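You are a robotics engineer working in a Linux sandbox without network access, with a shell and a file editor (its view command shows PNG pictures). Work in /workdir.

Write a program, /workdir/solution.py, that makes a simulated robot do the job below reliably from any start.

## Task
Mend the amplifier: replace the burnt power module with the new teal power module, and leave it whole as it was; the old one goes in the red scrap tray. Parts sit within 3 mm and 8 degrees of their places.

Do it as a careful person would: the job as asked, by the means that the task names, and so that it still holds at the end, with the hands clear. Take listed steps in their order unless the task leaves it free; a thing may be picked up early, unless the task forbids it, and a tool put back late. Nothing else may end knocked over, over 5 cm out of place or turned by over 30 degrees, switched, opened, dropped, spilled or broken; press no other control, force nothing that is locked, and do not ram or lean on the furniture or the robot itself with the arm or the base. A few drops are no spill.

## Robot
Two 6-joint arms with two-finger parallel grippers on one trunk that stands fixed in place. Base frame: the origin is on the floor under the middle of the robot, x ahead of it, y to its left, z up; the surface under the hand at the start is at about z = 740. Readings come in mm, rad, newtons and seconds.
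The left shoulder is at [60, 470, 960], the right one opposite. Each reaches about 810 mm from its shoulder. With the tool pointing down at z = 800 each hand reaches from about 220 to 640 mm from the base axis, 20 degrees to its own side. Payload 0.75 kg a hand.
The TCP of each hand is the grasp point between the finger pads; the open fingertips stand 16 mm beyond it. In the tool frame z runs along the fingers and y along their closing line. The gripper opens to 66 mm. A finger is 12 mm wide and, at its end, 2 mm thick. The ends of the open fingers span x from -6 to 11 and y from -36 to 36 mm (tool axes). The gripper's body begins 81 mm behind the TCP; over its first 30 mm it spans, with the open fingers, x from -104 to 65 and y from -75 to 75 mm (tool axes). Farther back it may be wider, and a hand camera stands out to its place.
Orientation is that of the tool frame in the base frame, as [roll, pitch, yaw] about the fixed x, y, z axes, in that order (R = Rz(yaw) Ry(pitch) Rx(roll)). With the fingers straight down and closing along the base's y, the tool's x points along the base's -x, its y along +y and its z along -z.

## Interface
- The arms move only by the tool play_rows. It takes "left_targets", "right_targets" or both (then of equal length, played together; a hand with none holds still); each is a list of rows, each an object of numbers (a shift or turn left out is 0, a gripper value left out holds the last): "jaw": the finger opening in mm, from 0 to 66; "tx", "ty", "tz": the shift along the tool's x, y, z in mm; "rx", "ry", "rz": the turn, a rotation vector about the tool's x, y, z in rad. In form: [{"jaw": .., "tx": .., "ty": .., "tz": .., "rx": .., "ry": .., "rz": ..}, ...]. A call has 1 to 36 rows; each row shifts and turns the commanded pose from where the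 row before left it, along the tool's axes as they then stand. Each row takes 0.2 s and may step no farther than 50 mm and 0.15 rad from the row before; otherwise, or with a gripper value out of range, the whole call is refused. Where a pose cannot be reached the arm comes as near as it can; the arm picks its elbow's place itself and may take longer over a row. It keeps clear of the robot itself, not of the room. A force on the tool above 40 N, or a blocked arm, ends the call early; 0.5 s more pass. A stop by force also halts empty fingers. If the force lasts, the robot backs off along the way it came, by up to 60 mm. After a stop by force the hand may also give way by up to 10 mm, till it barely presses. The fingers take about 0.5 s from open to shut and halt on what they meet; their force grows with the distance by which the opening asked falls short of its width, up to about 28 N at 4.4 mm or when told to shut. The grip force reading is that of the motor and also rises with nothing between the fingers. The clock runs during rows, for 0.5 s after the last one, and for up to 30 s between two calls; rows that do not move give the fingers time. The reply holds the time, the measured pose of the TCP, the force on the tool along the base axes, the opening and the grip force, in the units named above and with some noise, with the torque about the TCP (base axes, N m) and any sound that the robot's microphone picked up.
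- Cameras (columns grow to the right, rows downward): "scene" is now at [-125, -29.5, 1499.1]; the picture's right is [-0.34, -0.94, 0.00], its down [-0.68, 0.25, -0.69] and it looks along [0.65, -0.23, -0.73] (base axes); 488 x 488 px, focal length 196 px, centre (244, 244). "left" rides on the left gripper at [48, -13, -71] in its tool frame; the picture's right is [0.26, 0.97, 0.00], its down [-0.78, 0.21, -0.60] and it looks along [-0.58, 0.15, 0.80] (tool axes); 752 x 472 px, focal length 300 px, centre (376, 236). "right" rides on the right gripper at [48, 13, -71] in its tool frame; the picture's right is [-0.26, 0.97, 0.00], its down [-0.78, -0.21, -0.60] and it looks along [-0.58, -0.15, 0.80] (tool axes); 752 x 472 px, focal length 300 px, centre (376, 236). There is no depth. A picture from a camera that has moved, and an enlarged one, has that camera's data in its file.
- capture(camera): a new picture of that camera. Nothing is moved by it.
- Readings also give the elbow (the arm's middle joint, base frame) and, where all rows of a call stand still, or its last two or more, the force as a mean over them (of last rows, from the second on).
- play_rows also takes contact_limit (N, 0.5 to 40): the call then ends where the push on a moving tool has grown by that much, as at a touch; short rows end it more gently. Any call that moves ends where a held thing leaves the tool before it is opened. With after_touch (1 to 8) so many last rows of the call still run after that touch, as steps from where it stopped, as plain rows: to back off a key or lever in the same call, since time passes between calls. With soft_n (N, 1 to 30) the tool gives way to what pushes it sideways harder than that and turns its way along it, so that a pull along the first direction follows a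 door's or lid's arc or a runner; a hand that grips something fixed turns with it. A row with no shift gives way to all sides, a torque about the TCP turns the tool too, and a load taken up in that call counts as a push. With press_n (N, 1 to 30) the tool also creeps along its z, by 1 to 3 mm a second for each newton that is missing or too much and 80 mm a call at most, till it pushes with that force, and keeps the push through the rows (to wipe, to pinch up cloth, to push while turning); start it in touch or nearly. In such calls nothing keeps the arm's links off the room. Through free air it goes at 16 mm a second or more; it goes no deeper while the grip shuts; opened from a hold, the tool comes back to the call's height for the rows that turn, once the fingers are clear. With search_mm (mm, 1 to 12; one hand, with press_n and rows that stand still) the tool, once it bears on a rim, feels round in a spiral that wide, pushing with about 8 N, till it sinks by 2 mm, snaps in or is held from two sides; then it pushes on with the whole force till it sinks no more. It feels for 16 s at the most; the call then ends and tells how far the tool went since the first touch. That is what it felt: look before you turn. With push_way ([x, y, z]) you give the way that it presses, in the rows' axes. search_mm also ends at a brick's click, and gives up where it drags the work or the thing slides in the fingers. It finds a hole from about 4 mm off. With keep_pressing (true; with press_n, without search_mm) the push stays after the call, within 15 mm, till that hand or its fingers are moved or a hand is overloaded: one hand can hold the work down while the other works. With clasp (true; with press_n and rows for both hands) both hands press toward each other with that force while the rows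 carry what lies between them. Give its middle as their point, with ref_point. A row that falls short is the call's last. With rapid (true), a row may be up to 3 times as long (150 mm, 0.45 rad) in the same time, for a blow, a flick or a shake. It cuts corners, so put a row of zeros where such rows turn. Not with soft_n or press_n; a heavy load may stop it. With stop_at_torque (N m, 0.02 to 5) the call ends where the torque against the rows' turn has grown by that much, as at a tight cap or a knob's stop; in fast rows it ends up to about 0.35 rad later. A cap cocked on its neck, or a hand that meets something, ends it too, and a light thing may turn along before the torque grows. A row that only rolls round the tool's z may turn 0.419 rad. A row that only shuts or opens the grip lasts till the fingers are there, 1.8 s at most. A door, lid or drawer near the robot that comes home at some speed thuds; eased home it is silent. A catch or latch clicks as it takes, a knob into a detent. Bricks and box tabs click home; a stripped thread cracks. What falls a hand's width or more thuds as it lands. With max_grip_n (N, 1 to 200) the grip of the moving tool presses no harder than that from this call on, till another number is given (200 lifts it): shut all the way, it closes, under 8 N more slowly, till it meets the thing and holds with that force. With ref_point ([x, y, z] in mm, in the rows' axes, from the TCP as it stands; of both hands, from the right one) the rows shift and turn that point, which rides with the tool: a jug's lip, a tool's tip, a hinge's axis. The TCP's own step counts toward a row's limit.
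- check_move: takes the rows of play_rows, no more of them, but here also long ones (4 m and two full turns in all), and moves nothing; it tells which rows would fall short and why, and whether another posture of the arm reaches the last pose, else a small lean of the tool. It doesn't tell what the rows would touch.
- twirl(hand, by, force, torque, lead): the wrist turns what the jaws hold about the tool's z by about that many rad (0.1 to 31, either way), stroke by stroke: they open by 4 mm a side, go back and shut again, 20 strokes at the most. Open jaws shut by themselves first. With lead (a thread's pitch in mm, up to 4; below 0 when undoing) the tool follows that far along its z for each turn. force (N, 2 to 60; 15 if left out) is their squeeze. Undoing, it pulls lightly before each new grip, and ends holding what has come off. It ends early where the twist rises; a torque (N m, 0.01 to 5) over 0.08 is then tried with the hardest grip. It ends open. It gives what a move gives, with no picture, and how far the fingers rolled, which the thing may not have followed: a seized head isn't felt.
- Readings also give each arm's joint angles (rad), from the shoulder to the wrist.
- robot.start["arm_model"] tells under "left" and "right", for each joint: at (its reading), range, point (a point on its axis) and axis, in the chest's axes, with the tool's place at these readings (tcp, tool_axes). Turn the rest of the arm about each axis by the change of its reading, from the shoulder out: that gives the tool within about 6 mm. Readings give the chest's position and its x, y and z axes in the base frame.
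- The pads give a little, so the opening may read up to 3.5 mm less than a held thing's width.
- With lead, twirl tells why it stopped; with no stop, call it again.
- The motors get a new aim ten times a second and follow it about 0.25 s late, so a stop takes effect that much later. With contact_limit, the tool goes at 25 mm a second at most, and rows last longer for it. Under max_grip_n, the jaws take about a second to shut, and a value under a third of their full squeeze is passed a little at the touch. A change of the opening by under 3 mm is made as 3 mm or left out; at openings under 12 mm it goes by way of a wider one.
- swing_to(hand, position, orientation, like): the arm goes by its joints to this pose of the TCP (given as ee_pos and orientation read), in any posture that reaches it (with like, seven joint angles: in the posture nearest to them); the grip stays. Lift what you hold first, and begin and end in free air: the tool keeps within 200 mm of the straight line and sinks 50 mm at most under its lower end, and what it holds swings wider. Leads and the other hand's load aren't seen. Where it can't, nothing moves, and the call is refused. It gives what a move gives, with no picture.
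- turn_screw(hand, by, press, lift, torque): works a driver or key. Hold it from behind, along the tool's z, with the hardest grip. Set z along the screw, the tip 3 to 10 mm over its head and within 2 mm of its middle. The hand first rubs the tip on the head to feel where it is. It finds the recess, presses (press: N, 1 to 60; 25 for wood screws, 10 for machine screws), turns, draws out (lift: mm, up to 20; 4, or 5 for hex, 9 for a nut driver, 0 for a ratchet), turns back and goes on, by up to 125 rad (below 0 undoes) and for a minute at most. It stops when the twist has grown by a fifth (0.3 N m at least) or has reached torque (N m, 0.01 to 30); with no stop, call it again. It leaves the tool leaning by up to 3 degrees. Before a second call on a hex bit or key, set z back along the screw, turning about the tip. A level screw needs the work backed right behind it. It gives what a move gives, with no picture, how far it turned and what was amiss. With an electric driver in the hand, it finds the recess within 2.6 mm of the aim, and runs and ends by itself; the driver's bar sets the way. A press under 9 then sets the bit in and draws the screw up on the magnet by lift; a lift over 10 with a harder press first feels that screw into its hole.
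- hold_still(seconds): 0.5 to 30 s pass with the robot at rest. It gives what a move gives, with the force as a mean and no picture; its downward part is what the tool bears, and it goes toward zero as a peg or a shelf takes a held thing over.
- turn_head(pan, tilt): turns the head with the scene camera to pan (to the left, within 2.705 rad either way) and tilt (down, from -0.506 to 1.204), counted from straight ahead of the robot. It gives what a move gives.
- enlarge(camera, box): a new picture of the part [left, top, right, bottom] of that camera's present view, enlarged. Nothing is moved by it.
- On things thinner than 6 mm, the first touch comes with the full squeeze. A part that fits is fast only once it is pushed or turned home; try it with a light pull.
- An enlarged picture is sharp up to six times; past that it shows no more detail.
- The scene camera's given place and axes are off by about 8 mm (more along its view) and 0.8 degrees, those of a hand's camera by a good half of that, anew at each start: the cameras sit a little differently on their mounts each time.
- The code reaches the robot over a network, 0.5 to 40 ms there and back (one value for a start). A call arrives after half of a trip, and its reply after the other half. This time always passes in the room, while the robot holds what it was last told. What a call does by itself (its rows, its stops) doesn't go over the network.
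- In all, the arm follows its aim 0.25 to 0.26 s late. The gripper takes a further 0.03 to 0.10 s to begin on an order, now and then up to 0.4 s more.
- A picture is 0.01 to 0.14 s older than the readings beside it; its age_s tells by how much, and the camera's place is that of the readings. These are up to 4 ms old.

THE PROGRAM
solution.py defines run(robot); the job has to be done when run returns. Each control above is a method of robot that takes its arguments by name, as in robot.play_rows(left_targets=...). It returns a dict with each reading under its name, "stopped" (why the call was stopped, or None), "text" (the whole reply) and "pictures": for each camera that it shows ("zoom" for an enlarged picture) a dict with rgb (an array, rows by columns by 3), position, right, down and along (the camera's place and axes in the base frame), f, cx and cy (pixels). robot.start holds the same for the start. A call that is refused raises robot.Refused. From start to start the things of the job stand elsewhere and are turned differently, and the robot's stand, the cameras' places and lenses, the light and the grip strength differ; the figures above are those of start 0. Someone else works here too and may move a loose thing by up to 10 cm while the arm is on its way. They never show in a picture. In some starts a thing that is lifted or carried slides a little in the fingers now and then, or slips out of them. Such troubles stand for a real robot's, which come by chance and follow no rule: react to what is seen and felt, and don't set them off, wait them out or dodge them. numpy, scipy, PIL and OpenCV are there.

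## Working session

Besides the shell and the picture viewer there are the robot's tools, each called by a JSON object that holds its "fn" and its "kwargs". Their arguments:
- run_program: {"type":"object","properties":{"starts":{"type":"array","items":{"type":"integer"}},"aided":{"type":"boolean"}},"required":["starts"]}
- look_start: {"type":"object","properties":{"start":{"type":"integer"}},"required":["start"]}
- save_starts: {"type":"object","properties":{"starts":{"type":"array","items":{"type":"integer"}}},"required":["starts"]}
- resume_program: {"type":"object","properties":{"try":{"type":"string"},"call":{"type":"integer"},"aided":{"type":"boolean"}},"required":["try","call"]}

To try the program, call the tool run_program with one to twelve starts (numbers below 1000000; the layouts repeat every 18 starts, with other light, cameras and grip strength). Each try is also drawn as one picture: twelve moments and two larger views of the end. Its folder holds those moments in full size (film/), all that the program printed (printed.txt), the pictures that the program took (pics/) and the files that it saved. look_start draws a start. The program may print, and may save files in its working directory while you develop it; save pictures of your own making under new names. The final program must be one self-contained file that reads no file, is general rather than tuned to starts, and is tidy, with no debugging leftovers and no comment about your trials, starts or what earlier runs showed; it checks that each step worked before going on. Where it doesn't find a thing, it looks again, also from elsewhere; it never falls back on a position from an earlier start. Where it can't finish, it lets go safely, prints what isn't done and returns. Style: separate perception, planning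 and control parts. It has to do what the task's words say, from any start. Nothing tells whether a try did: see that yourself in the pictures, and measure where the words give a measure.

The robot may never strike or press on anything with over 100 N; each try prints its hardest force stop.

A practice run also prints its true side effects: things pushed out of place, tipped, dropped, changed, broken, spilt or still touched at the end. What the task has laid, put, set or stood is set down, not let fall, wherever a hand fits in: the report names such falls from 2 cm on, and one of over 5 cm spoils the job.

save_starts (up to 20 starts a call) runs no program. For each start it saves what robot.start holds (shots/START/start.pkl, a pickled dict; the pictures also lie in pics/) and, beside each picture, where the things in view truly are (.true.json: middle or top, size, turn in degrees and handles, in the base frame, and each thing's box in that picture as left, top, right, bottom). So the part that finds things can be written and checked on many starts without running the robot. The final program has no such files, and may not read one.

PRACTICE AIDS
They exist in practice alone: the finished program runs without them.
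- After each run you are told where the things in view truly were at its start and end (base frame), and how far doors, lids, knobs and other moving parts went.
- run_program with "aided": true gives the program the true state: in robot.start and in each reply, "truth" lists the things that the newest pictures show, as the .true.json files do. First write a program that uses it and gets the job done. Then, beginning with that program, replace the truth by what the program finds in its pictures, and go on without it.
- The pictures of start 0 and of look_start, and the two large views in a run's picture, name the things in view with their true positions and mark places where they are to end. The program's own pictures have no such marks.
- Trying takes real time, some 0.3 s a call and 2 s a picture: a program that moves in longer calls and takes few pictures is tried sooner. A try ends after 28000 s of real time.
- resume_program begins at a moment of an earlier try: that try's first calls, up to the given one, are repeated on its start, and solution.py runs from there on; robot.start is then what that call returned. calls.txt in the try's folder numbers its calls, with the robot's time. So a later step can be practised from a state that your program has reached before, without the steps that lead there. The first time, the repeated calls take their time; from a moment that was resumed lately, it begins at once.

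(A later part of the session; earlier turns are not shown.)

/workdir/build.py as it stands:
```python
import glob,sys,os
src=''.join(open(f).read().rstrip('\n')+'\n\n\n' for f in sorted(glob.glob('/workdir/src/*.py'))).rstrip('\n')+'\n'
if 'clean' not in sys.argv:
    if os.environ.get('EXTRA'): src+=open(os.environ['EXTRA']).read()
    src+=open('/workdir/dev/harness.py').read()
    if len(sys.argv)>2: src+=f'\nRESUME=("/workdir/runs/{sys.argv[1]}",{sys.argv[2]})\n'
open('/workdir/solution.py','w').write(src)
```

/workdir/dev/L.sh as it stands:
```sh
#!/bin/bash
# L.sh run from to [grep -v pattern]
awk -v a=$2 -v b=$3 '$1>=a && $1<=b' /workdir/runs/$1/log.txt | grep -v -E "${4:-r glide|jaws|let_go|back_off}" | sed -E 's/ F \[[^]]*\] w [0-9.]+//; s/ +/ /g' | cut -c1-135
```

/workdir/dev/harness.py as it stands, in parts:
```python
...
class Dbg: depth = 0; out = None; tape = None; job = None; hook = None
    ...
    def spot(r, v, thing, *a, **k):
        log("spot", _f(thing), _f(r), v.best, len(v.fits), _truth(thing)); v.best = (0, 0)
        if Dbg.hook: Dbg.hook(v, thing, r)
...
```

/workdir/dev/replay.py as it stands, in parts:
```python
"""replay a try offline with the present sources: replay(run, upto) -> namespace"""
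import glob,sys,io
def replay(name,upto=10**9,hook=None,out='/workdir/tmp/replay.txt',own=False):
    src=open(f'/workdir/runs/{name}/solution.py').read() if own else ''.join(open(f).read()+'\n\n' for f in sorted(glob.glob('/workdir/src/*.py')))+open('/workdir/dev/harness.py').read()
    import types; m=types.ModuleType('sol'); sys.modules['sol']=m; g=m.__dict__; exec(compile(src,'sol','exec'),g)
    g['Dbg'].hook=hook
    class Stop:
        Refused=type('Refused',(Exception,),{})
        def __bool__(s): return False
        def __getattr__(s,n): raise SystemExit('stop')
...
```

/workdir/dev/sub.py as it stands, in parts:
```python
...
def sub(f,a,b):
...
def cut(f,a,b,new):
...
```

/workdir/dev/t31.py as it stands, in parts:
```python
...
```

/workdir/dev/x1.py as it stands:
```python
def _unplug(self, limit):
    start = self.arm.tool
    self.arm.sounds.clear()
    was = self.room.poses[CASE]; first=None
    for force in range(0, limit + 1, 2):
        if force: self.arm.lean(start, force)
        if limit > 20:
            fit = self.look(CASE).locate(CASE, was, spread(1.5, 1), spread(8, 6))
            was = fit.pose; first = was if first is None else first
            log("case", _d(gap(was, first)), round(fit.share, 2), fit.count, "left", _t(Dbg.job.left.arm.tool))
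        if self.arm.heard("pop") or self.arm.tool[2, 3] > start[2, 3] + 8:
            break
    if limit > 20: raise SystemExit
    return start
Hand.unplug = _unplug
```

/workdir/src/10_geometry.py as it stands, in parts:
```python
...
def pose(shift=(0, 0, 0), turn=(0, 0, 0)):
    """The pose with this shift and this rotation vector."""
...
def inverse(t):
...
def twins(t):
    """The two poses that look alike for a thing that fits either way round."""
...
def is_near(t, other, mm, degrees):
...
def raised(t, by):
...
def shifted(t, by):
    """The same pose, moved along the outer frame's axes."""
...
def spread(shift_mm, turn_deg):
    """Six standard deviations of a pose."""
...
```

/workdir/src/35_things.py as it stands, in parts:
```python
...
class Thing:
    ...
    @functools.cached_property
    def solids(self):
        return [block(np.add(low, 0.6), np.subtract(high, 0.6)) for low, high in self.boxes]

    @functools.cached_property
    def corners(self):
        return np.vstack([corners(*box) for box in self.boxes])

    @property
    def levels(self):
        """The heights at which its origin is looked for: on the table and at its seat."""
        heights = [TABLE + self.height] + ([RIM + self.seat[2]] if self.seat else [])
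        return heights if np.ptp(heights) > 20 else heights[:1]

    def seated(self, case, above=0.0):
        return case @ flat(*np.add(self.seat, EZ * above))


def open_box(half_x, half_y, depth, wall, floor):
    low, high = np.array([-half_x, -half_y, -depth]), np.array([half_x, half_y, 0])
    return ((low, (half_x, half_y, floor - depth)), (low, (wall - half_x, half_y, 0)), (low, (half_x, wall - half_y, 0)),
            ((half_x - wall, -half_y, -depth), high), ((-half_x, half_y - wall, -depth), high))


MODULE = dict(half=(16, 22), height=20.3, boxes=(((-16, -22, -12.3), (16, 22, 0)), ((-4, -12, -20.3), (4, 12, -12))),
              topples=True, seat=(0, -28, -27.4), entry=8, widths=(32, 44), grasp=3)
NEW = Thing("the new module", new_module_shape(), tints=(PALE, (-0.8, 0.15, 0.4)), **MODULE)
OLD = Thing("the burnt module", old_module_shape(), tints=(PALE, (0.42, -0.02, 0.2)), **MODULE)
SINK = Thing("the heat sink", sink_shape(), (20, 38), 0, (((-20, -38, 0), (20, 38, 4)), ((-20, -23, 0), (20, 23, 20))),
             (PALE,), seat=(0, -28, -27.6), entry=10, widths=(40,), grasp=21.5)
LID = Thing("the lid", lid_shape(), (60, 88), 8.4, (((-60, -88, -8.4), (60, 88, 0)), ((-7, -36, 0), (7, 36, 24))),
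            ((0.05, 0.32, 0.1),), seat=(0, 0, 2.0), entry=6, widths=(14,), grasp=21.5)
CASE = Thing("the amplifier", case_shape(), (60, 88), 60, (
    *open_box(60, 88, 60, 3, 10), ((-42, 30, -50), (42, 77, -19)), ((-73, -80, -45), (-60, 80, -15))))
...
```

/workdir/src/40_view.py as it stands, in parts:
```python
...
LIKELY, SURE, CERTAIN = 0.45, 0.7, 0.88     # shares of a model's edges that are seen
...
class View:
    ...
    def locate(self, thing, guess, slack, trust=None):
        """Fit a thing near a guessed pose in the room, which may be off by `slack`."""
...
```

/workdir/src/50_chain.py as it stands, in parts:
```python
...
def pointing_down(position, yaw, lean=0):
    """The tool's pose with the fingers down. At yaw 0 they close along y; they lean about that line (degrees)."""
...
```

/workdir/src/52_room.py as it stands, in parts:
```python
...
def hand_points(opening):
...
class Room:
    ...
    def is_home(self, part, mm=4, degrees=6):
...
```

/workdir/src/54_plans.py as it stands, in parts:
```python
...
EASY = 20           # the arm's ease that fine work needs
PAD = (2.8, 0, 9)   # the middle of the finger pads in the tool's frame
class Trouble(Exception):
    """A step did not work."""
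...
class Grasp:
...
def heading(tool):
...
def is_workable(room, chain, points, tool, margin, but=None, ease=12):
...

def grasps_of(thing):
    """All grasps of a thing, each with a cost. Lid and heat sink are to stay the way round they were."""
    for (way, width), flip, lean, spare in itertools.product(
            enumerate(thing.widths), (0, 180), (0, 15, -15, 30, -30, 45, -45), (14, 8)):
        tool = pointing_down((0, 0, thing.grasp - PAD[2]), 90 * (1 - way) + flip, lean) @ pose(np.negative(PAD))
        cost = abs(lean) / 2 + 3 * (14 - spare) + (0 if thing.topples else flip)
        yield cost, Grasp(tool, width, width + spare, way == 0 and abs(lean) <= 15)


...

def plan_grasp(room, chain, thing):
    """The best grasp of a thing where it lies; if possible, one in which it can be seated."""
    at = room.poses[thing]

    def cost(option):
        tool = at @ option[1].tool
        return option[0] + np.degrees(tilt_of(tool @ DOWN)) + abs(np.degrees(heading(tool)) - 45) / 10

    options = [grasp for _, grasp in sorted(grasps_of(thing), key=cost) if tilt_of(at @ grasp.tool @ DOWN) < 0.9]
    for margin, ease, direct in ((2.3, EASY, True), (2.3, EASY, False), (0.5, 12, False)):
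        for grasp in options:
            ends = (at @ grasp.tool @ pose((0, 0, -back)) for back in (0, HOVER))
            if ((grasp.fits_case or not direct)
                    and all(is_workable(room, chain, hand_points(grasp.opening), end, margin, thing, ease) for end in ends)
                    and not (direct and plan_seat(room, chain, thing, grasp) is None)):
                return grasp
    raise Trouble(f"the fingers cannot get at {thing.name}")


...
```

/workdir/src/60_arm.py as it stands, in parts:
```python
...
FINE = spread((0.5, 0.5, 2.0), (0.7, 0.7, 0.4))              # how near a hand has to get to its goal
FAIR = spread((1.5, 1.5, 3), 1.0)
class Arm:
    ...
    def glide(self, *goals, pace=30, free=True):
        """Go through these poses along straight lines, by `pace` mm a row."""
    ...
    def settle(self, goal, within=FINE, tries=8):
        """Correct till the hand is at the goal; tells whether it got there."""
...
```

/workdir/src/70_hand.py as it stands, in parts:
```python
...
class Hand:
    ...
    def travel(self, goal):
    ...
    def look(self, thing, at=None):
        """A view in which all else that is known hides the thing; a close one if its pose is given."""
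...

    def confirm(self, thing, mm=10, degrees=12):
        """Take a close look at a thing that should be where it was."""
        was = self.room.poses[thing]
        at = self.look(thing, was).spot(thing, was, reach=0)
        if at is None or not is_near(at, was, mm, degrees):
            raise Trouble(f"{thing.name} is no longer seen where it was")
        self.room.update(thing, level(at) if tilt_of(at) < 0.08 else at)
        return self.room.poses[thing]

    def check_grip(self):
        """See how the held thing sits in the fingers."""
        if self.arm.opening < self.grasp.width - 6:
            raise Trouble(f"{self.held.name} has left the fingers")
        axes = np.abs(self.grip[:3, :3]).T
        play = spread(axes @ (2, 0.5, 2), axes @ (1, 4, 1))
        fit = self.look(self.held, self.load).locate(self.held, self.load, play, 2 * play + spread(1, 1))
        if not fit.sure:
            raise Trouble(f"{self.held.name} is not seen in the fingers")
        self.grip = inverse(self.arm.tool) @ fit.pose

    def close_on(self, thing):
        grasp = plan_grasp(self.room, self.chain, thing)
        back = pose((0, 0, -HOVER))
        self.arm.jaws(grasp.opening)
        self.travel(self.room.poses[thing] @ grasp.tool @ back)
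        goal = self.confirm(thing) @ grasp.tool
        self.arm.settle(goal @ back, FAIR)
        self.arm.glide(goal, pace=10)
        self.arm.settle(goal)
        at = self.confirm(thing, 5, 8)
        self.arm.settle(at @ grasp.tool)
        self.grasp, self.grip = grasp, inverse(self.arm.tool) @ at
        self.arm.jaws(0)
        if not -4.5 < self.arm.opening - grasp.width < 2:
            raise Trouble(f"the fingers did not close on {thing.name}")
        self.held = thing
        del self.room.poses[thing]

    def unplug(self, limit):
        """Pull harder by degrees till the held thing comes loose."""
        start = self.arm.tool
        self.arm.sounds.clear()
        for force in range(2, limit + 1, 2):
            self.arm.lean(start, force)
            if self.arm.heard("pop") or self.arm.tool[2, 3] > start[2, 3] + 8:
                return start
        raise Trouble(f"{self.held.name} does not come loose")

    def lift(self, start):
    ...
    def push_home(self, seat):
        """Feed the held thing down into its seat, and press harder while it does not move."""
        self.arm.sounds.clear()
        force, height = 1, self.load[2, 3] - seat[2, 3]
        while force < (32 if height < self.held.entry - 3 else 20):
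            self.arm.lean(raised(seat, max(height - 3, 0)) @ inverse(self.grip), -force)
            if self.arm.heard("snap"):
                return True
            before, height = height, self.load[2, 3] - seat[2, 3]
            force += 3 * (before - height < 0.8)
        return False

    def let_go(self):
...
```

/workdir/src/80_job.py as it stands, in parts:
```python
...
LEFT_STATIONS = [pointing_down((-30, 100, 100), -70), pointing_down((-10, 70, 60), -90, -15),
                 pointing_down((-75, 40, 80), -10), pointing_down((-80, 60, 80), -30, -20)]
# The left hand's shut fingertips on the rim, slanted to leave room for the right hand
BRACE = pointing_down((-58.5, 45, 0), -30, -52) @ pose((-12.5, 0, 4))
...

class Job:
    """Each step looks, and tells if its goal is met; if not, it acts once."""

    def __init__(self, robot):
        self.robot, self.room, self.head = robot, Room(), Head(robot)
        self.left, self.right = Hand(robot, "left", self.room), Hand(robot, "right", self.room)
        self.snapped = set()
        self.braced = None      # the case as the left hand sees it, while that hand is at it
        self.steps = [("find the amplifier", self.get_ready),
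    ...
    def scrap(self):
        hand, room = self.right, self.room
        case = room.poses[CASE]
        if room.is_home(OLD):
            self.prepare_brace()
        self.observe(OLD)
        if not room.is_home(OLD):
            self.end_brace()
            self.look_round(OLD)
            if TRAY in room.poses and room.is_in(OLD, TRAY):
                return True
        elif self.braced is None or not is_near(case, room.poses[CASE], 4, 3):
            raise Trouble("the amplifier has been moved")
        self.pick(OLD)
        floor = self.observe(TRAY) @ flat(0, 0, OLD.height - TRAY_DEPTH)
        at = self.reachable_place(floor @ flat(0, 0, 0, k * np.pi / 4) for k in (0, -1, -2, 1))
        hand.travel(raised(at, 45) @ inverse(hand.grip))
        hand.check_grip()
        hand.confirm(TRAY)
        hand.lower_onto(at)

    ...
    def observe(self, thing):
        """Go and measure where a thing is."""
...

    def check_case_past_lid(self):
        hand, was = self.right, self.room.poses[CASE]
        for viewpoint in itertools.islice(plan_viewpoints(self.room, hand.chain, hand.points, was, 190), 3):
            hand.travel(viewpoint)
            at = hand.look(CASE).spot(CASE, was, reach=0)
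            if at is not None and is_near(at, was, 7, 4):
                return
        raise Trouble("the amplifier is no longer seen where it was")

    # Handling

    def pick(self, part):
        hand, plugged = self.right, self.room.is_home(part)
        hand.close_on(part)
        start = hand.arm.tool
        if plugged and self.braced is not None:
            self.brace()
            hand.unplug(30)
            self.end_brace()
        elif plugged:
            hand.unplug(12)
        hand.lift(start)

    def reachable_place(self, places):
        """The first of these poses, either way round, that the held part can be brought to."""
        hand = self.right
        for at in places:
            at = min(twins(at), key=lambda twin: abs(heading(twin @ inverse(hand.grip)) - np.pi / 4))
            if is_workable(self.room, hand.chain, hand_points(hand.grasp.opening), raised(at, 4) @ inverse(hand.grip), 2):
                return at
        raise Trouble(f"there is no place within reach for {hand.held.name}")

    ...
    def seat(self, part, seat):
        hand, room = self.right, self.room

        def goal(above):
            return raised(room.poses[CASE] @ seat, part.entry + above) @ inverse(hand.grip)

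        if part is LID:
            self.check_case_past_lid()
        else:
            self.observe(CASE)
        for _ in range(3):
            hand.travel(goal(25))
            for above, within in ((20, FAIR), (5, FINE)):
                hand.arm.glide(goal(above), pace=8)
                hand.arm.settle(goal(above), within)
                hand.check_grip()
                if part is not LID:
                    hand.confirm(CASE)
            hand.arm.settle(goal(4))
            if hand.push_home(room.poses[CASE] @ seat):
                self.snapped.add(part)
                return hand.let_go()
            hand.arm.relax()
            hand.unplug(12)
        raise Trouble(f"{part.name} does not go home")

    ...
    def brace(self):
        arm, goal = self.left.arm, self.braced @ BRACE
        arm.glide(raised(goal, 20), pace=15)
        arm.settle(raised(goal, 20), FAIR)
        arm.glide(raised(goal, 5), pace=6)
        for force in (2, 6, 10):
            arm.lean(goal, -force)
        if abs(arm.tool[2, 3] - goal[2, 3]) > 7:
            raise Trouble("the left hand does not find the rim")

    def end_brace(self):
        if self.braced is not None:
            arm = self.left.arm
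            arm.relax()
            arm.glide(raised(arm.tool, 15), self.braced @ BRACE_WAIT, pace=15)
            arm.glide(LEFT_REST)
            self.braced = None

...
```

```bash
cd /workdir && cat dev/sub.py && cat > tmp/ed.py <<'E'
from sub import *
cut('54','def grasps_of','def plan_grasp','''def grasp_of(thing, way, flip, lean, spare):
    """Across the thing (way 0) or along it, with the hand flipped and leaning by these degrees."""
    tool = pointing_down((0, 0, thing.grasp - PAD[2]), 90 * (1 - way) + flip, lean) @ pose(np.negative(PAD))
    width = thing.widths[way]
    return Grasp(tool, width, width + spare, way == 0 and abs(lean) <= 15)


def grasps_of(thing):
    """All grasps of a thing, each with a cost."""
    for way, flip, lean, spare in itertools.product(range(len(thing.widths)), (0, 180), (0, 15, -15, 30, -30, 45, -45), (14, 8)):
        yield abs(lean) / 2 + 3 * (14 - spare) + (0 if thing.topples else flip), grasp_of(thing, way, flip, lean, spare)


def plan_seat(room, chain, thing, grasp):
    """The thing's pose in the case's frame if it can be seated in this grasp, else None.
    Lid and heat sink go back the way round they were."""
    case = room.poses[CASE]
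    seats = twins(thing.seated(np.eye(4)))[:1 + thing.topples] * grasp.fits_case
    for seat in sorted(seats, key=lambda seat: abs(heading(case @ seat @ grasp.tool) - np.pi / 4)):
        if is_workable(room, chain, hand_points(grasp.opening), case @ seat @ grasp.tool, 1, thing, EASY):
            return seat
    return None


''')
sub('70','''    def confirm(self, thing, mm=10, degrees=12):
        """Take a close look at a thing that should be where it was."""
        was = self.room.poses[thing]
        at = self.look(thing, was).spot(thing, was, reach=0)''','''    def confirm(self, thing, mm=10, degrees=12, slack=None):
        """Take a close look at a thing that should be where it was."""
        was = self.room.poses[thing]
        at = self.look(thing, was).spot(thing, was, 0, slack)''')
cut('70','    def check_grip','        back = pose','''    @property
    def is_holding(self):
        return self.held is not None and self.arm.opening > self.grasp.width - 6

    def check_grip(self):
        """See how the held thing sits in the fingers; it may have slid towards their tips."""
        if not self.is_holding:
            raise Trouble(f"{self.held.name} has left the fingers")
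        axes = np.abs(self.grip[:3, :3]).T
        play = spread(axes @ (2, 0.5, 2), axes @ (1, 4, 1))
        view, fits = self.look(self.held, self.load), []
        for slide in (0, 5, 10, 15):
            guess = self.arm.tool @ pose((0, 0, slide)) @ self.grip
            fits.append(view.locate(self.held, guess, play, 2 * play + spread(1, 1)))
            if fits[-1].sure and fits[-1].share > CERTAIN:
                break
        fit = max(fits, key=lambda fit: fit.share * fit.sure)
        if not fit.sure:
            raise Trouble(f"{self.held.name} is not seen in the fingers")
        self.grip = inverse(self.arm.tool) @ fit.pose

    def close_on(self, thing, grasp):
''')
sub('70','''                return start
        raise Trouble(f"{self.held.name} does not come loose")''','''                return
        raise Trouble(f"{self.held.name} does not come loose")''')
sub('70','''        """Feed the held thing down into its seat, and press harder while it does not move."""''','''        """Feed the held thing down into its seat, and press harder while it does not move.
        Tells whether it went in."""''')
sub('70','''            force += 3 * (before - height < 0.8)
        return False''','''            force += 3 * (before - height < 0.8)
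        return force >= 32''')
cut('80','    def check_case_past_lid','    # Handling','')
cut('80','    def pick(self, part)','    def reachable_place','''    def pick(self, part):
        hand, plugged = self.right, self.room.is_home(part)
        hand.close_on(part, UNPLUGGING if self.braced is not None else plan_grasp(self.room, hand.chain, part))
        start = hand.arm.tool
        if self.braced is not None:
            self.brace()
            hand.unplug(36)
            self.end_brace()
        elif plugged:
            hand.unplug(12)
        hand.lift(start)

''')
cut('80','        if part is LID:\n            self.check_case_past_lid()','            if hand.push_home','''        for _ in range(2):
            if part is not LID:
                self.observe(CASE)
            hand.travel(goal(25))
            for above, within in ((20, FAIR), (5, FINE)):
                hand.arm.glide(goal(above), pace=8)
                hand.arm.settle(goal(above), within)
                hand.check_grip()
                if part is not LID and above > 10:
                    hand.confirm(CASE, slack=spread(0.4, 0.1))
            hand.arm.settle(goal(4))
''')
cut('80','# The left hand\'s shut','class Job','''# The left hand's shut fingertips on the transformer; the two hands lean away from each other
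BRACE = pointing_down((0, 46, -18.3), -90, -42) @ pose((-8.4, 0, -16.6))
BRACE_WAIT = shifted(BRACE, (0, 70, 80))
UNPLUGGING = grasp_of(OLD, way=0, flip=180, lean=15, spare=14)


''')
sub('80','pointing_down((-80, 60, 80), -30, -20)]','pointing_down((-10, 90, 60), -90, -30)]')
sub('80','''        arm.glide(raised(goal, 20), pace=15)
        arm.settle(raised(goal, 20), FAIR)
        arm.glide(raised(goal, 5), pace=6)
        for force in (2, 6, 10):
            arm.lean(goal, -force)
        if abs(arm.tool[2, 3] - goal[2, 3]) > 7:
            raise Trouble("the left hand does not find the rim")''','''        arm.glide(raised(goal, 30), pace=15)
        arm.settle(raised(goal, 30), FAIR)
        arm.glide(raised(goal, 5), pace=6)
        for force in (2, 6, 12, 18):
            arm.lean(goal, -force)
        if abs(arm.tool[2, 3] - goal[2, 3]) > 9:
            raise Trouble("the left hand does not find the transformer")''')
sub('80','raised(arm.tool, 15), self.braced @ BRACE_WAIT','raised(arm.tool, 25), self.braced @ BRACE_WAIT')
sub('80','''        self.end_brace()
        hand = self.right
        if hand.held and hand.arm.opening > hand.grasp.width - 6:
''','''        hand = self.right
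        if hand.is_holding and is_near(hand.load, hand.held.seated(self.room.poses[CASE]), 8, 8):
            hand.let_go()
        self.end_brace()
        if hand.is_holding:
''')
E
PYTHONPATH=$PYTHONPATH:dev python3 tmp/ed.py && python3 build.py && grep -n "def seat" -A24 src/80_job.py
```

```text
import glob
def sub(f,a,b):
    f=glob.glob(f'/workdir/src/{f}*')[0] if f[0].isdigit() else f
    s=open(f).read(); assert s.count(a)==1,(f,s.count(a),a); open(f,'w').write(s.replace(a,b))
def cut(f,a,b,new):
    f=glob.glob(f'/workdir/src/{f}*')[0] if f[0].isdigit() else f
    s=open(f).read(); i=s.index(a); j=s.index(b,i+1) if b else len(s); open(f,'w').write(s[:i]+new+s[j:])
224:    def seat(self, part, seat):
225-        hand, room = self.right, self.room
226-
227-        def goal(above):
228-            return raised(room.poses[CASE] @ seat, part.entry + above) @ inverse(hand.grip)
229-
230-        for _ in range(2):
231-            if part is not LID:
232-                self.observe(CASE)
233-            hand.travel(goal(25))
234-            for above, within in ((20, FAIR), (5, FINE)):
235-                hand.arm.glide(goal(above), pace=8)
236-                hand.arm.settle(goal(above), within)
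237-                hand.check_grip()
238-                if part is not LID and above > 10:
239-                    hand.confirm(CASE, slack=spread(0.4, 0.1))
240-            hand.arm.settle(goal(4))
241-            if hand.push_home(room.poses[CASE] @ seat):
242-                self.snapped.add(part)
243-                return hand.let_go()
244-            hand.arm.relax()
245-            hand.unplug(12)
246-        raise Trouble(f"{part.name} does not go home")
247-
248-    def prepare_brace(self):
```

{"fn": "run_program", "kwargs": {"starts": [36,37,38,39,40,41,42,43,44,45,46,47], "aided": true}}

```text
start 36: the program ran to its end; ended at 512 s after 433 calls; force stops 0; side effects: none; picture: runs/026_start36/film.png
truly, at the start (base frame, mm): teal power module middle [320.0, -119.0, 750.0], turned 3.0 degrees; amplifier lid middle [455.0, -30.0, 810.0], turned -90.0 degrees; red scrap tray top [525.0, -300.0, 744.0], turned -90.0 degrees; module carrier middle [385.0, -245.0, 746.0], turned -90.0 degrees; amplifier middle [449.0, -30.0, 770.0], turned -90.0 degrees; red scrap tray middle [525.0, -300.0, 753.0], turned -90.0 degrees
truly, at the end (base frame, mm): teal power module middle [455.0, -58.0, 762.0], turned 90.0 degrees; heat sink middle [455.0, -58.0, 782.0], turned -90.0 degrees; amplifier lid middle [455.0, -30.0, 810.0], turned -90.0 degrees; burnt power module middle [527.0, -294.0, 754.0], turned 90.0 degrees; red scrap tray top [525.0, -300.0, 744.0], turned -90.0 degrees; module carrier middle [385.0, -245.0, 746.0], turned -90.0 degrees; red scrap tray middle [525.0, -300.0, 753.0], turned -90.0 degrees; amplifier middle [449.0, -30.0, 770.0], turned -90.0 degrees
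refit the heat sink: the heat sink does not go home
The amplifier is mended.

start 37: the program ran to its end; ended at 507 s after 416 calls; force stops 0; side effects: none; picture: runs/026_start37/film.png
truly, at the start (base frame, mm): teal power module middle [531.0, -175.0, 750.0], turned 20.0 degrees; amplifier lid middle [455.0, -30.0, 810.0], turned -90.0 degrees; red scrap tray top [525.0, -300.0, 744.0], turned -90.0 degrees; amplifier middle [449.0, -30.0, 770.0], turned -90.0 degrees; module carrier middle [385.0, -245.0, 746.0], turned -90.0 degrees; red scrap tray middle [525.0, -300.0, 753.0], turned -90.0 degrees; leaflet middle [742.0, -54.0, 873.0], turned -93.0 degrees
truly, at the end (base frame, mm): teal power module middle [456.0, -58.0, 762.0], turned 90.0 degrees; heat sink middle [456.0, -58.0, 782.0], turned -90.0 degrees; amplifier lid middle [456.0, -30.0, 810.0], turned -90.0 degrees; burnt power module middle [528.0, -294.0, 754.0], turned 90.0 degrees; red scrap tray top [525.0, -300.0, 744.0], turned -90.0 degrees; module carrier middle [385.0, -245.0, 746.0], turned -90.0 degrees; red scrap tray middle [525.0, -300.0, 753.0], turned -90.0 degrees; amplifier middle [450.0, -30.0, 770.0], turned -90.0 degrees
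refit the lid: stopped in row 9 (right hand): the held thing left the tool; the commanded pose is now the measured one
The amplifier is mended.

start 38: the program ran to its end; ended at 340 s after 262 calls; force stops 0; side effects: none; picture: runs/026_start38/film.png
truly, at the start (base frame, mm): teal power module middle [420.0, -188.0, 750.0], turned -107.0 degrees; amplifier lid middle [405.0, -30.0, 810.0], turned -90.0 degrees; red scrap tray top [475.0, -300.0, 744.0], turned -90.0 degrees; red scrap tray middle [475.0, -300.0, 753.0], turned -90.0 degrees; amplifier middle [399.0, -30.0, 770.0], turned -90.0 degrees; module carrier middle [335.0, -245.0, 746.0], turned -90.0 degrees; leaflet middle [655.0, -100.0, 873.0], turned -91.0 degrees
truly, at the end (base frame, mm): teal power module middle [406.0, -58.0, 762.0], turned -89.0 degrees; heat sink middle [292.0, -324.0, 750.0], turned 179.0 degrees; amplifier lid middle [371.0, -499.0, 756.0], turned -179.0 degrees; burnt power module middle [479.0, -297.0, 754.0], turned 90.0 degrees; red scrap tray top [475.0, -300.0, 744.0], turned -90.0 degrees; module carrier middle [335.0, -245.0, 746.0], turned -90.0 degrees; red scrap tray middle [475.0, -300.0, 753.0], turned -90.0 degrees; amplifier middle [400.0, -30.0, 770.0], turned -90.0 degrees
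refit the heat sink: the heat sink is no longer seen where it was
Not done: refit the heat sink; refit the lid

start 39: the program ran to its end; ended at 423 s after 352 calls; force stops 0; side effects: none; picture: runs/026_start39/film.png
truly, at the start (base frame, mm): teal power module middle [419.0, -162.0, 750.0], turned -146.0 degrees; amplifier lid middle [455.0, -30.0, 810.0], turned -90.0 degrees; red scrap tray top [525.0, -300.0, 744.0], turned -90.0 degrees; amplifier middle [449.0, -30.0, 770.0], turned -90.0 degrees; module carrier middle [385.0, -245.0, 746.0], turned -90.0 degrees; red scrap tray middle [525.0, -300.0, 753.0], turned -90.0 degrees; leaflet middle [750.0, -113.0, 873.0], turned -75.0 degrees
truly, at the end (base frame, mm): teal power module middle [455.0, -58.0, 762.0], turned -90.0 degrees; heat sink middle [455.0, -57.0, 782.0], turned -90.0 degrees; amplifier lid middle [455.0, -29.0, 810.0], turned -90.0 degrees; burnt power module middle [527.0, -296.0, 754.0], turned 90.0 degrees; red scrap tray top [525.0, -300.0, 744.0], turned -90.0 degrees; module carrier middle [385.0, -245.0, 746.0], turned -90.0 degrees; red scrap tray middle [525.0, -300.0, 753.0], turned -90.0 degrees; amplifier middle [449.0, -29.0, 770.0], turned -90.0 degrees
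The amplifier is mended.

start 40: the program ran to its end; ended at 312 s after 264 calls; force stops 0; side effects: none; picture: runs/026_start40/film.png
truly, at the start (base frame, mm): teal power module middle [288.0, -157.0, 750.0], turned 135.0 degrees; amplifier lid middle [405.0, -30.0, 810.0], turned -90.0 degrees; red scrap tray top [475.0, -300.0, 744.0], turned -90.0 degrees; amplifier middle [399.0, -30.0, 770.0], turned -90.0 degrees; red scrap tray middle [475.0, -300.0, 753.0], turned -90.0 degrees; module carrier middle [335.0, -245.0, 746.0], turned -90.0 degrees; leaflet middle [685.0, -87.0, 873.0], turned -94.0 degrees
truly, at the end (base frame, mm): heat sink middle [405.0, -58.0, 782.0], turned -90.0 degrees; amplifier lid middle [405.0, -30.0, 810.0], turned -90.0 degrees; burnt power module middle [476.0, -296.0, 754.0], turned 90.0 degrees; red scrap tray top [475.0, -300.0, 744.0], turned -90.0 degrees; module carrier middle [335.0, -245.0, 746.0], turned -90.0 degrees; red scrap tray middle [475.0, -300.0, 753.0], turned -90.0 degrees; amplifier middle [399.0, -30.0, 770.0], turned -90.0 degrees
The amplifier is mended.

start 41: the program ran to its end; ended at 324 s after 284 calls; force stops 0; side effects: none; picture: runs/026_start41/film.png
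truly, at the start (base frame, mm): teal power module middle [283.0, -154.0, 750.0], turned 26.0 degrees; amplifier lid middle [405.0, -30.0, 810.0], turned -90.0 degrees; red scrap tray top [475.0, -300.0, 744.0], turned -90.0 degrees; amplifier middle [399.0, -30.0, 770.0], turned -90.0 degrees; red scrap tray middle [475.0, -300.0, 753.0], turned -90.0 degrees; module carrier middle [335.0, -245.0, 746.0], turned -90.0 degrees; leaflet middle [703.0, -77.0, 873.0], turned -79.0 degrees
truly, at the end (base frame, mm): heat sink middle [408.0, -58.0, 782.0], turned -89.0 degrees; amplifier lid middle [407.0, -30.0, 810.0], turned -89.0 degrees; burnt power module middle [474.0, -296.0, 754.0], turned 90.0 degrees; red scrap tray top [475.0, -300.0, 744.0], turned -90.0 degrees; module carrier middle [335.0, -245.0, 746.0], turned -90.0 degrees; red scrap tray middle [475.0, -300.0, 753.0], turned -90.0 degrees; amplifier middle [401.0, -30.0, 770.0], turned -89.0 degrees
refit the heat sink: the heat sink is no longer seen where it was
The amplifier is mended.

start 42: the program ran to its end; ended at 387 s after 333 calls; force stops 0; side effects: none; picture: runs/026_start42/film.png
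truly, at the start (base frame, mm): teal power module middle [428.0, -198.0, 750.0], turned -10.0 degrees; amplifier lid middle [405.0, -30.0, 810.0], turned -90.0 degrees; red scrap tray top [475.0, -300.0, 744.0], turned -90.0 degrees; amplifier middle [399.0, -30.0, 770.0], turned -90.0 degrees; module carrier middle [335.0, -245.0, 746.0], turned -90.0 degrees; red scrap tray middle [475.0, -300.0, 753.0], turned -90.0 degrees; leaflet middle [721.0, -83.0, 873.0], turned -105.0 degrees
truly, at the end (base frame, mm): heat sink middle [407.0, -58.0, 782.0], turned -89.0 degrees; amplifier lid middle [406.0, -30.0, 810.0], turned -89.0 degrees; burnt power module middle [476.0, -296.0, 754.0], turned 90.0 degrees; red scrap tray top [475.0, -300.0, 744.0], turned -90.0 degrees; module carrier middle [335.0, -245.0, 746.0], turned -90.0 degrees; red scrap tray middle [475.0, -300.0, 753.0], turned -90.0 degrees; amplifier middle [400.0, -30.0, 770.0], turned -89.0 degrees
fit the new module: the new module is no longer seen where it was
The amplifier is mended.

start 43: the program ran to its end; ended at 375 s after 316 calls; force stops 0; side effects: none; picture: runs/026_start43/film.png
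truly, at the start (base frame, mm): teal power module middle [340.0, -178.0, 750.0], turned 98.0 degrees; amplifier lid middle [405.0, -30.0, 810.0], turned -90.0 degrees; red scrap tray top [475.0, -300.0, 744.0], turned -90.0 degrees; red scrap tray middle [475.0, -300.0, 753.0], turned -90.0 degrees; module carrier middle [290.0, -208.0, 746.0], turned -101.0 degrees; amplifier middle [399.0, -30.0, 770.0], turned -90.0 degrees; leaflet middle [646.0, -5.0, 873.0], turned -87.0 degrees
truly, at the end (base frame, mm): teal power module middle [407.0, -58.0, 762.0], turned 91.0 degrees; heat sink middle [407.0, -58.0, 782.0], turned -89.0 degrees; amplifier lid middle [406.0, -30.0, 810.0], turned -89.0 degrees; burnt power module middle [477.0, -297.0, 754.0], turned 90.0 degrees; red scrap tray top [476.0, -299.0, 744.0], turned -90.0 degrees; red scrap tray middle [476.0, -299.0, 753.0], turned -90.0 degrees; module carrier middle [290.0, -208.0, 746.0], turned -101.0 degrees; amplifier middle [400.0, -30.0, 770.0], turned -89.0 degrees
The amplifier is mended.

start 44: the program ran to its end; ended at 368 s after 324 calls; force stops 0; side effects: none; picture: runs/026_start44/film.png
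truly, at the start (base frame, mm): teal power module middle [338.0, -309.0, 750.0], turned 79.0 degrees; amplifier lid middle [405.0, -30.0, 810.0], turned -90.0 degrees; red scrap tray top [475.0, -300.0, 744.0], turned -90.0 degrees; amplifier middle [399.0, -30.0, 770.0], turned -90.0 degrees; red scrap tray middle [475.0, -300.0, 753.0], turned -90.0 degrees; module carrier middle [335.0, -245.0, 746.0], turned -90.0 degrees; leaflet middle [627.0, 79.0, 873.0], turned -77.0 degrees
truly, at the end (base frame, mm): teal power module middle [406.0, -58.0, 762.0], turned 90.0 degrees; heat sink middle [405.0, -58.0, 782.0], turned -90.0 degrees; amplifier lid middle [405.0, -30.0, 810.0], turned -90.0 degrees; burnt power module middle [478.0, -295.0, 754.0], turned 90.0 degrees; red scrap tray top [476.0, -300.0, 744.0], turned -90.0 degrees; module carrier middle [335.0, -245.0, 746.0], turned -90.0 degrees; red scrap tray middle [476.0, -300.0, 753.0], turned -90.0 degrees; amplifier middle [399.0, -30.0, 770.0], turned -90.0 degrees
fit the new module: the new module is no longer seen where it was
The amplifier is mended.

start 45: the program ran to its end; ended at 112 s after 116 calls; force stops 0; side effects: amp sink is still touched; picture: runs/026_start45/film.png
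truly, at the start (base frame, mm): teal power module middle [314.0, -347.0, 750.0], turned 61.0 degrees; amplifier lid middle [355.0, -30.0, 810.0], turned -90.0 degrees; red scrap tray top [425.0, -300.0, 744.0], turned -90.0 degrees; red scrap tray middle [425.0, -300.0, 753.0], turned -90.0 degrees; module carrier middle [285.0, -245.0, 746.0], turned -90.0 degrees; amplifier middle [349.0, -30.0, 770.0], turned -90.0 degrees; leaflet middle [611.0, 26.0, 873.0], turned -106.0 degrees
truly, at the end (base frame, mm): teal power module middle [314.0, -347.0, 750.0], turned 61.0 degrees; heat sink middle [357.0, -57.0, 844.0], turned -90.0 degrees; amplifier lid middle [450.0, -473.0, 756.0], turned 179.0 degrees; burnt power module middle [355.0, -58.0, 762.0], turned -90.0 degrees; red scrap tray top [425.0, -300.0, 744.0], turned -90.0 degrees; amplifier middle [349.0, -30.0, 770.0], turned -90.0 degrees; module carrier middle [285.0, -245.0, 746.0], turned -90.0 degrees; leaflet middle [611.0, 26.0, 873.0], turned -106.0 degrees; red scrap tray middle [425.0, -300.0, 753.0], turned -90.0 degrees
take off the heat sink: there is no free way for the hand
draw the hands back: there is no free way for the hand
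Not done: take off the heat sink; put the burnt module in the scrap tray; fit the new module; refit the heat sink; refit the lid

start 46: the program ran to its end; ended at 375 s after 306 calls; force stops 0; side effects: none; picture: runs/026_start46/film.png
truly, at the start (base frame, mm): teal power module middle [529.0, -176.0, 750.0], turned -93.0 degrees; amplifier lid middle [455.0, -30.0, 810.0], turned -90.0 degrees; red scrap tray top [525.0, -300.0, 744.0], turned -90.0 degrees; module carrier middle [385.0, -245.0, 746.0], turned -90.0 degrees; amplifier middle [449.0, -30.0, 770.0], turned -90.0 degrees; red scrap tray middle [525.0, -300.0, 753.0], turned -90.0 degrees
truly, at the end (base frame, mm): teal power module middle [455.0, -58.0, 762.0], turned -90.0 degrees; heat sink middle [455.0, -58.0, 782.0], turned -90.0 degrees; amplifier lid middle [455.0, -30.0, 810.0], turned -90.0 degrees; burnt power module middle [527.0, -294.0, 754.0], turned 90.0 degrees; red scrap tray top [525.0, -300.0, 744.0], turned -90.0 degrees; module carrier middle [385.0, -245.0, 746.0], turned -90.0 degrees; red scrap tray middle [525.0, -300.0, 753.0], turned -90.0 degrees; amplifier middle [449.0, -30.0, 770.0], turned -90.0 degrees
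The amplifier is mended.

start 47: the program ran to its end; ended at 427 s after 379 calls; force stops 0; side effects: none; picture: runs/026_start47/film.png
truly, at the start (base frame, mm): teal power module middle [281.0, -169.0, 750.0], turned 140.0 degrees; amplifier lid middle [355.0, -30.0, 810.0], turned -90.0 degrees; red scrap tray top [425.0, -300.0, 744.0], turned -90.0 degrees; amplifier middle [349.0, -30.0, 770.0], turned -90.0 degrees; red scrap tray middle [425.0, -300.0, 753.0], turned -90.0 degrees; module carrier middle [285.0, -245.0, 746.0], turned -90.0 degrees; leaflet middle [674.0, -9.0, 873.0], turned -93.0 degrees
truly, at the end (base frame, mm): teal power module middle [357.0, -58.0, 762.0], turned 91.0 degrees; heat sink middle [357.0, -57.0, 782.0], turned -89.0 degrees; amplifier lid middle [356.0, -29.0, 810.0], turned -89.0 degrees; burnt power module middle [428.0, -295.0, 754.0], turned 89.0 degrees; red scrap tray top [426.0, -299.0, 744.0], turned -90.0 degrees; red scrap tray middle [426.0, -299.0, 753.0], turned -90.0 degrees; module carrier middle [285.0, -245.0, 746.0], turned -90.0 degrees; amplifier middle [350.0, -30.0, 770.0], turned -89.0 degrees
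refit the heat sink: the heat sink does not go home
The amplifier is mended.
```

```bash
cd /workdir && grep '!!' runs/026_*/log.txt | sed -E 's/runs.026_//; s/.log.txt//; s/ +/ /g' | cut -c1-110 | awk '{k=$1; $2=""; c[$0]++; if(c[$0]<=1) print}'; python3 dev/t33.py 026 | cut -c1-170; n=$(grep -m1 '!!' runs/026_start38/log.txt | awk '{print $1}'); dev/L.sh 026_start38 $((n-8)) $((n+8))
```

```text
start36:  !! seat Trouble('the heat sink does not go home')
start37:  !! glide Trouble('stopped in row 9 (right hand): the held thing left the tool; the commanded pose
start38:  !! confirm Trouble('the heat sink is no longer seen where it was')
start41:  !! confirm Trouble('the heat sink is no longer seen where it was')
start42:  !! confirm Trouble('the new module is no longer seen where it was')
start44:  !! confirm Trouble('the new module is no longer seen where it was')
start45:  !! park Trouble('there is no free way for the hand')
start47:  !! seat Trouble('the heat sink does not go home')
026_start36 449.0 14:F-13/22 a0,t0 m2 | 16:F-15/24 a0,t0 m2 | 18:F-12/22 a0,t0 m4 | 20:F-14/24 a0,t0 m5 | 22:F-6/23 a0,t0 m30 end [0.0, 0.0] 0.0
026_start37 449.0 12:F-11/22 a0,t0 m4 | 14:F-11/22 a0,t0 m4 | 16:F-13/22 a0,t0 m5 | 18:F-10/20 a0,t0 m5 | 20:F-6/22 a0,t0 m32 end [1.0, 0.0] 0.0
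026_start38 399.0 24:F-16/20 a0,t0 m3 | 26:F-17/21 a0,t0 m4 | 28:F-18/21 a0,t0 m4 | 30:F-17/22 a0,t0 m5 | 32:F-6/20 a0,t0 m44 end [1.0, 0.0] 1.0
026_start39 448.0 18:F-10/18 a0,t0 m3 | 20:F-15/20 a0,t0 m4 | 22:F-15/20 a0,t0 m4 | 24:F-14/18 a0,t0 m5 | 26:F-6/20 a0,t0 m39 end [1.0, 0.0] 0.0
026_start40 399.0 18:F-14/21 a0,t0 m3 | 20:F-15/22 a0,t0 m4 | 22:F-16/22 a0,t0 m4 | 24:F-14/21 a0,t0 m5 | 26:F-6/22 a0,t0 m37 end [0.0, 0.0] 0.0
026_start41 399.0 16:F-14/18 a0,t0 m3 | 18:F-14/20 a0,t0 m3 | 20:F-12/18 a0,t0 m4 | 22:F-14/18 a0,t0 m5 | 24:F-5/18 a0,t0 m28 end [1.0, 1.0] 1.0
026_start42 399.0 20:F-17/19 a0,t0 m3 | 22:F-15/19 a0,t0 m4 | 24:F-14/20 a0,t0 m4 | 26:F-14/18 a0,t0 m5 | 28:F-6/19 a0,t0 m37 end [1.0, 0.0] 1.0
026_start43 399.0 22:F-15/19 a0,t0 m3 | 24:F-16/22 a0,t0 m4 | 26:F-16/21 a0,t0 m5 | 28:F-17/21 a0,t0 m5 | 30:F-5/21 a0,t0 m40 end [1.0, 0.0] 1.0
026_start44 399.0 14:F-14/23 a0,t0 m2 | 16:F-16/23 a0,t0 m3 | 18:F-12/23 a0,t0 m4 | 20:F-15/23 a0,t0 m5 | 22:F-6/22 a0,t0 m28 end [0.0, 0.0] 0.0
026_start46 449.0 18:F-17/19 a0,t0 m3 | 20:F-14/20 a0,t0 m4 | 22:F-15/19 a0,t0 m4 | 24:F-16/20 a0,t0 m5 | 26:F-5/19 a0,t0 m39 end [0.0, 0.0] 0.0
026_start47 349.0 22:F-17/20 a0,t0 m3 | 24:F-16/20 a0,t0 m4 | 26:F-15/22 a0,t0 m4 | 28:F-15/20 a0,t0 m5 | 30:F-5/19 a0,t0 m36 end [1.0, 1.0] 1.0
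 192 fit new module
 192 observe new module
 192 observe amplifier
 194 spot amplifier [422.4 -40.5 799.8 y-0.9 t0.1] (0.97, 222) 1 true(400 -30 770 y0 t0)
 195 spot new module [422.6 -67.8 772.7 y-0.6 t0.4] (0.93, 131) 1 true(406 -58 762 y1 t0)
 195 persist refit the heat sink
 195 fit heat sink
 195 observe heat sink
 197 spot heat sink [349.5 -380.3 740.0 y-90.0 t0.4] (1.0, 453) 1 true(340 -371 750 y-89 t0)
 197 pick heat sink
 197 grasp[0.0 2.8 21.5 y90.0 t0.0] w40 o54 True
 197 close_on heat sink grasp[0.0 2.8 21.5 y90.0 t0.0] w40 o54 True
 200 spot heat sink None (0.03, 454) 1 true(292 -324 750 y89 t0)
 200 !! confirm Trouble('the heat sink is no longer seen where it was')
 200 recover
 200 end_brace
 202 fit heat sink
 202 observe heat sink
 204 spot heat sink None (0.06, 472) 1 true(292 -324 750 y89 t0)
 206 spot heat sink None (0.04, 470) 1 true(292 -324 750 y89 t0)
```

```bash
cd /workdir && dev/L.sh 026_start38 202 232 | cut -c1-110; dev/L.sh 026_start45 70 84 'xx' | cut -c1-110
```

```text
 202 fit heat sink
 202 observe heat sink
 204 spot heat sink None (0.06, 472) 1 true(292 -324 750 y89 t0)
 206 spot heat sink None (0.04, 470) 1 true(292 -324 750 y89 t0)
 210 spot heat sink None (0.51, 472) 1 true(292 -324 750 y89 t0)
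 212 spot heat sink None (0.58, 469) 1 true(292 -324 750 y89 t0)
 214 spot heat sink [302.5 -332.3 740.5 y87.0 t0.4] (1.0, 455) 1 true(292 -324 750 y89 t0)
 214 pick heat sink
 214 grasp[0.0 2.8 21.5 y90.0 t0.0] w40 o54 True
 214 close_on heat sink grasp[0.0 2.8 21.5 y90.0 t0.0] w40 o54 True
 217 spot heat sink None (0.55, 462) 1 true(292 -324 750 y89 t0)
 217 !! confirm Trouble('the heat sink is no longer seen where it was')
 217 recover
 217 end_brace
 219 fit heat sink
 219 observe heat sink
 221 spot heat sink [302.3 -332.1 740.7 y87.2 t0.4] (1.0, 456) 1 true(292 -324 750 y89 t0)
 221 pick heat sink
 221 grasp[0.0 2.8 21.5 y90.0 t0.0] w40 o54 True
 221 close_on heat sink grasp[0.0 2.8 21.5 y90.0 t0.0] w40 o54 True
 224 spot heat sink None (0.54, 464) 1 true(292 -324 750 y89 t0)
 224 !! confirm Trouble('the heat sink is no longer seen where it was')
 224 recover
 224 end_brace
 226 fit heat sink
 226 observe heat sink
 228 spot heat sink [302.5 -332.0 740.8 y87.4 t0.6] (1.0, 456) 1 true(292 -324 750 y89 t0)
 228 pick heat sink
 228 grasp[0.0 2.8 21.5 y90.0 t0.0] w40 o54 True
 228 close_on heat sink grasp[0.0 2.8 21.5 y90.0 t0.0] w40 o54 True
 231 spot heat sink None (0.58, 462) 1 true(292 -324 750 y89 t0)
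 231 !! confirm Trouble('the heat sink is no longer seen where it was')
 231 recover
 231 end_brace
 70 grip 0.1 0.1 0.7 0.3 -0.4 0.1 load [343.2 -57.0 820.4 y0.1 t0.3] true(355 -59 830 y0 t0)
 70 park
 71 !! park Trouble('there is no free way for the hand')
 71 recover
 71 end_brace
 72 r glide [343.7 -53.6 842.8 y90.0 t0.7] miss -0.4 -0.5 0.4 -0.1 0.1 -0.0
 73 park
 74 !! park Trouble('there is no free way for the hand')
 74 recover
 74 end_brace
 75 r glide [344.2 -53.4 846.3 y89.9 t0.2] miss -0.1 0.1 -1.3 -0.1 0.1 0.1
 76 park
 77 !! park Trouble('there is no free way for the hand')
 77 recover
 77 end_brace
 78 r glide [344.2 -53.1 847.2 y89.9 t0.2] miss 0.0 -0.2 -0.6 0.0 -0.0 -0.0
 79 park
 80 !! park Trouble('there is no free way for the hand')
 80 recover
 80 end_brace
 81 r glide [344.2 -53.1 848.1 y89.9 t0.2] miss 0.1 0.1 -0.6 -0.0 -0.0 -0.0
 82 park
 83 !! park Trouble('there is no free way for the hand')
 83 recover
 83 end_brace
 84 r glide [344.4 -52.8 848.7 y90.0 t0.2] miss -0.1 -0.2 -0.3 -0.1 0.1 -0.1
```

```bash
cd /workdir && sed -i 's/^mont(ims.*/mont(ims,"tmp\/m.png",2,752)/' dev/t31.py && PYTHONPATH=$PYTHONPATH:dev:. python3 dev/t31.py 026_start38 204 210 214 217
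```

```text
refit the heat sink: the heat sink is no longer seen where it was
204 the heat sink 0.06 472 [3.6 0.9 6.1 4.3 2.4 2.2]
210 the heat sink 0.51 472 [3.9 1.6 4.1 2.8 2.7 1.8]
214 the heat sink 1.0 455 [0.5 0.3 0.7 1.5 0.5 0.7]
217 the heat sink 0.55 462 [0.1 0.1 0.2 0.5 0.4 0.1]
replay: stop
```

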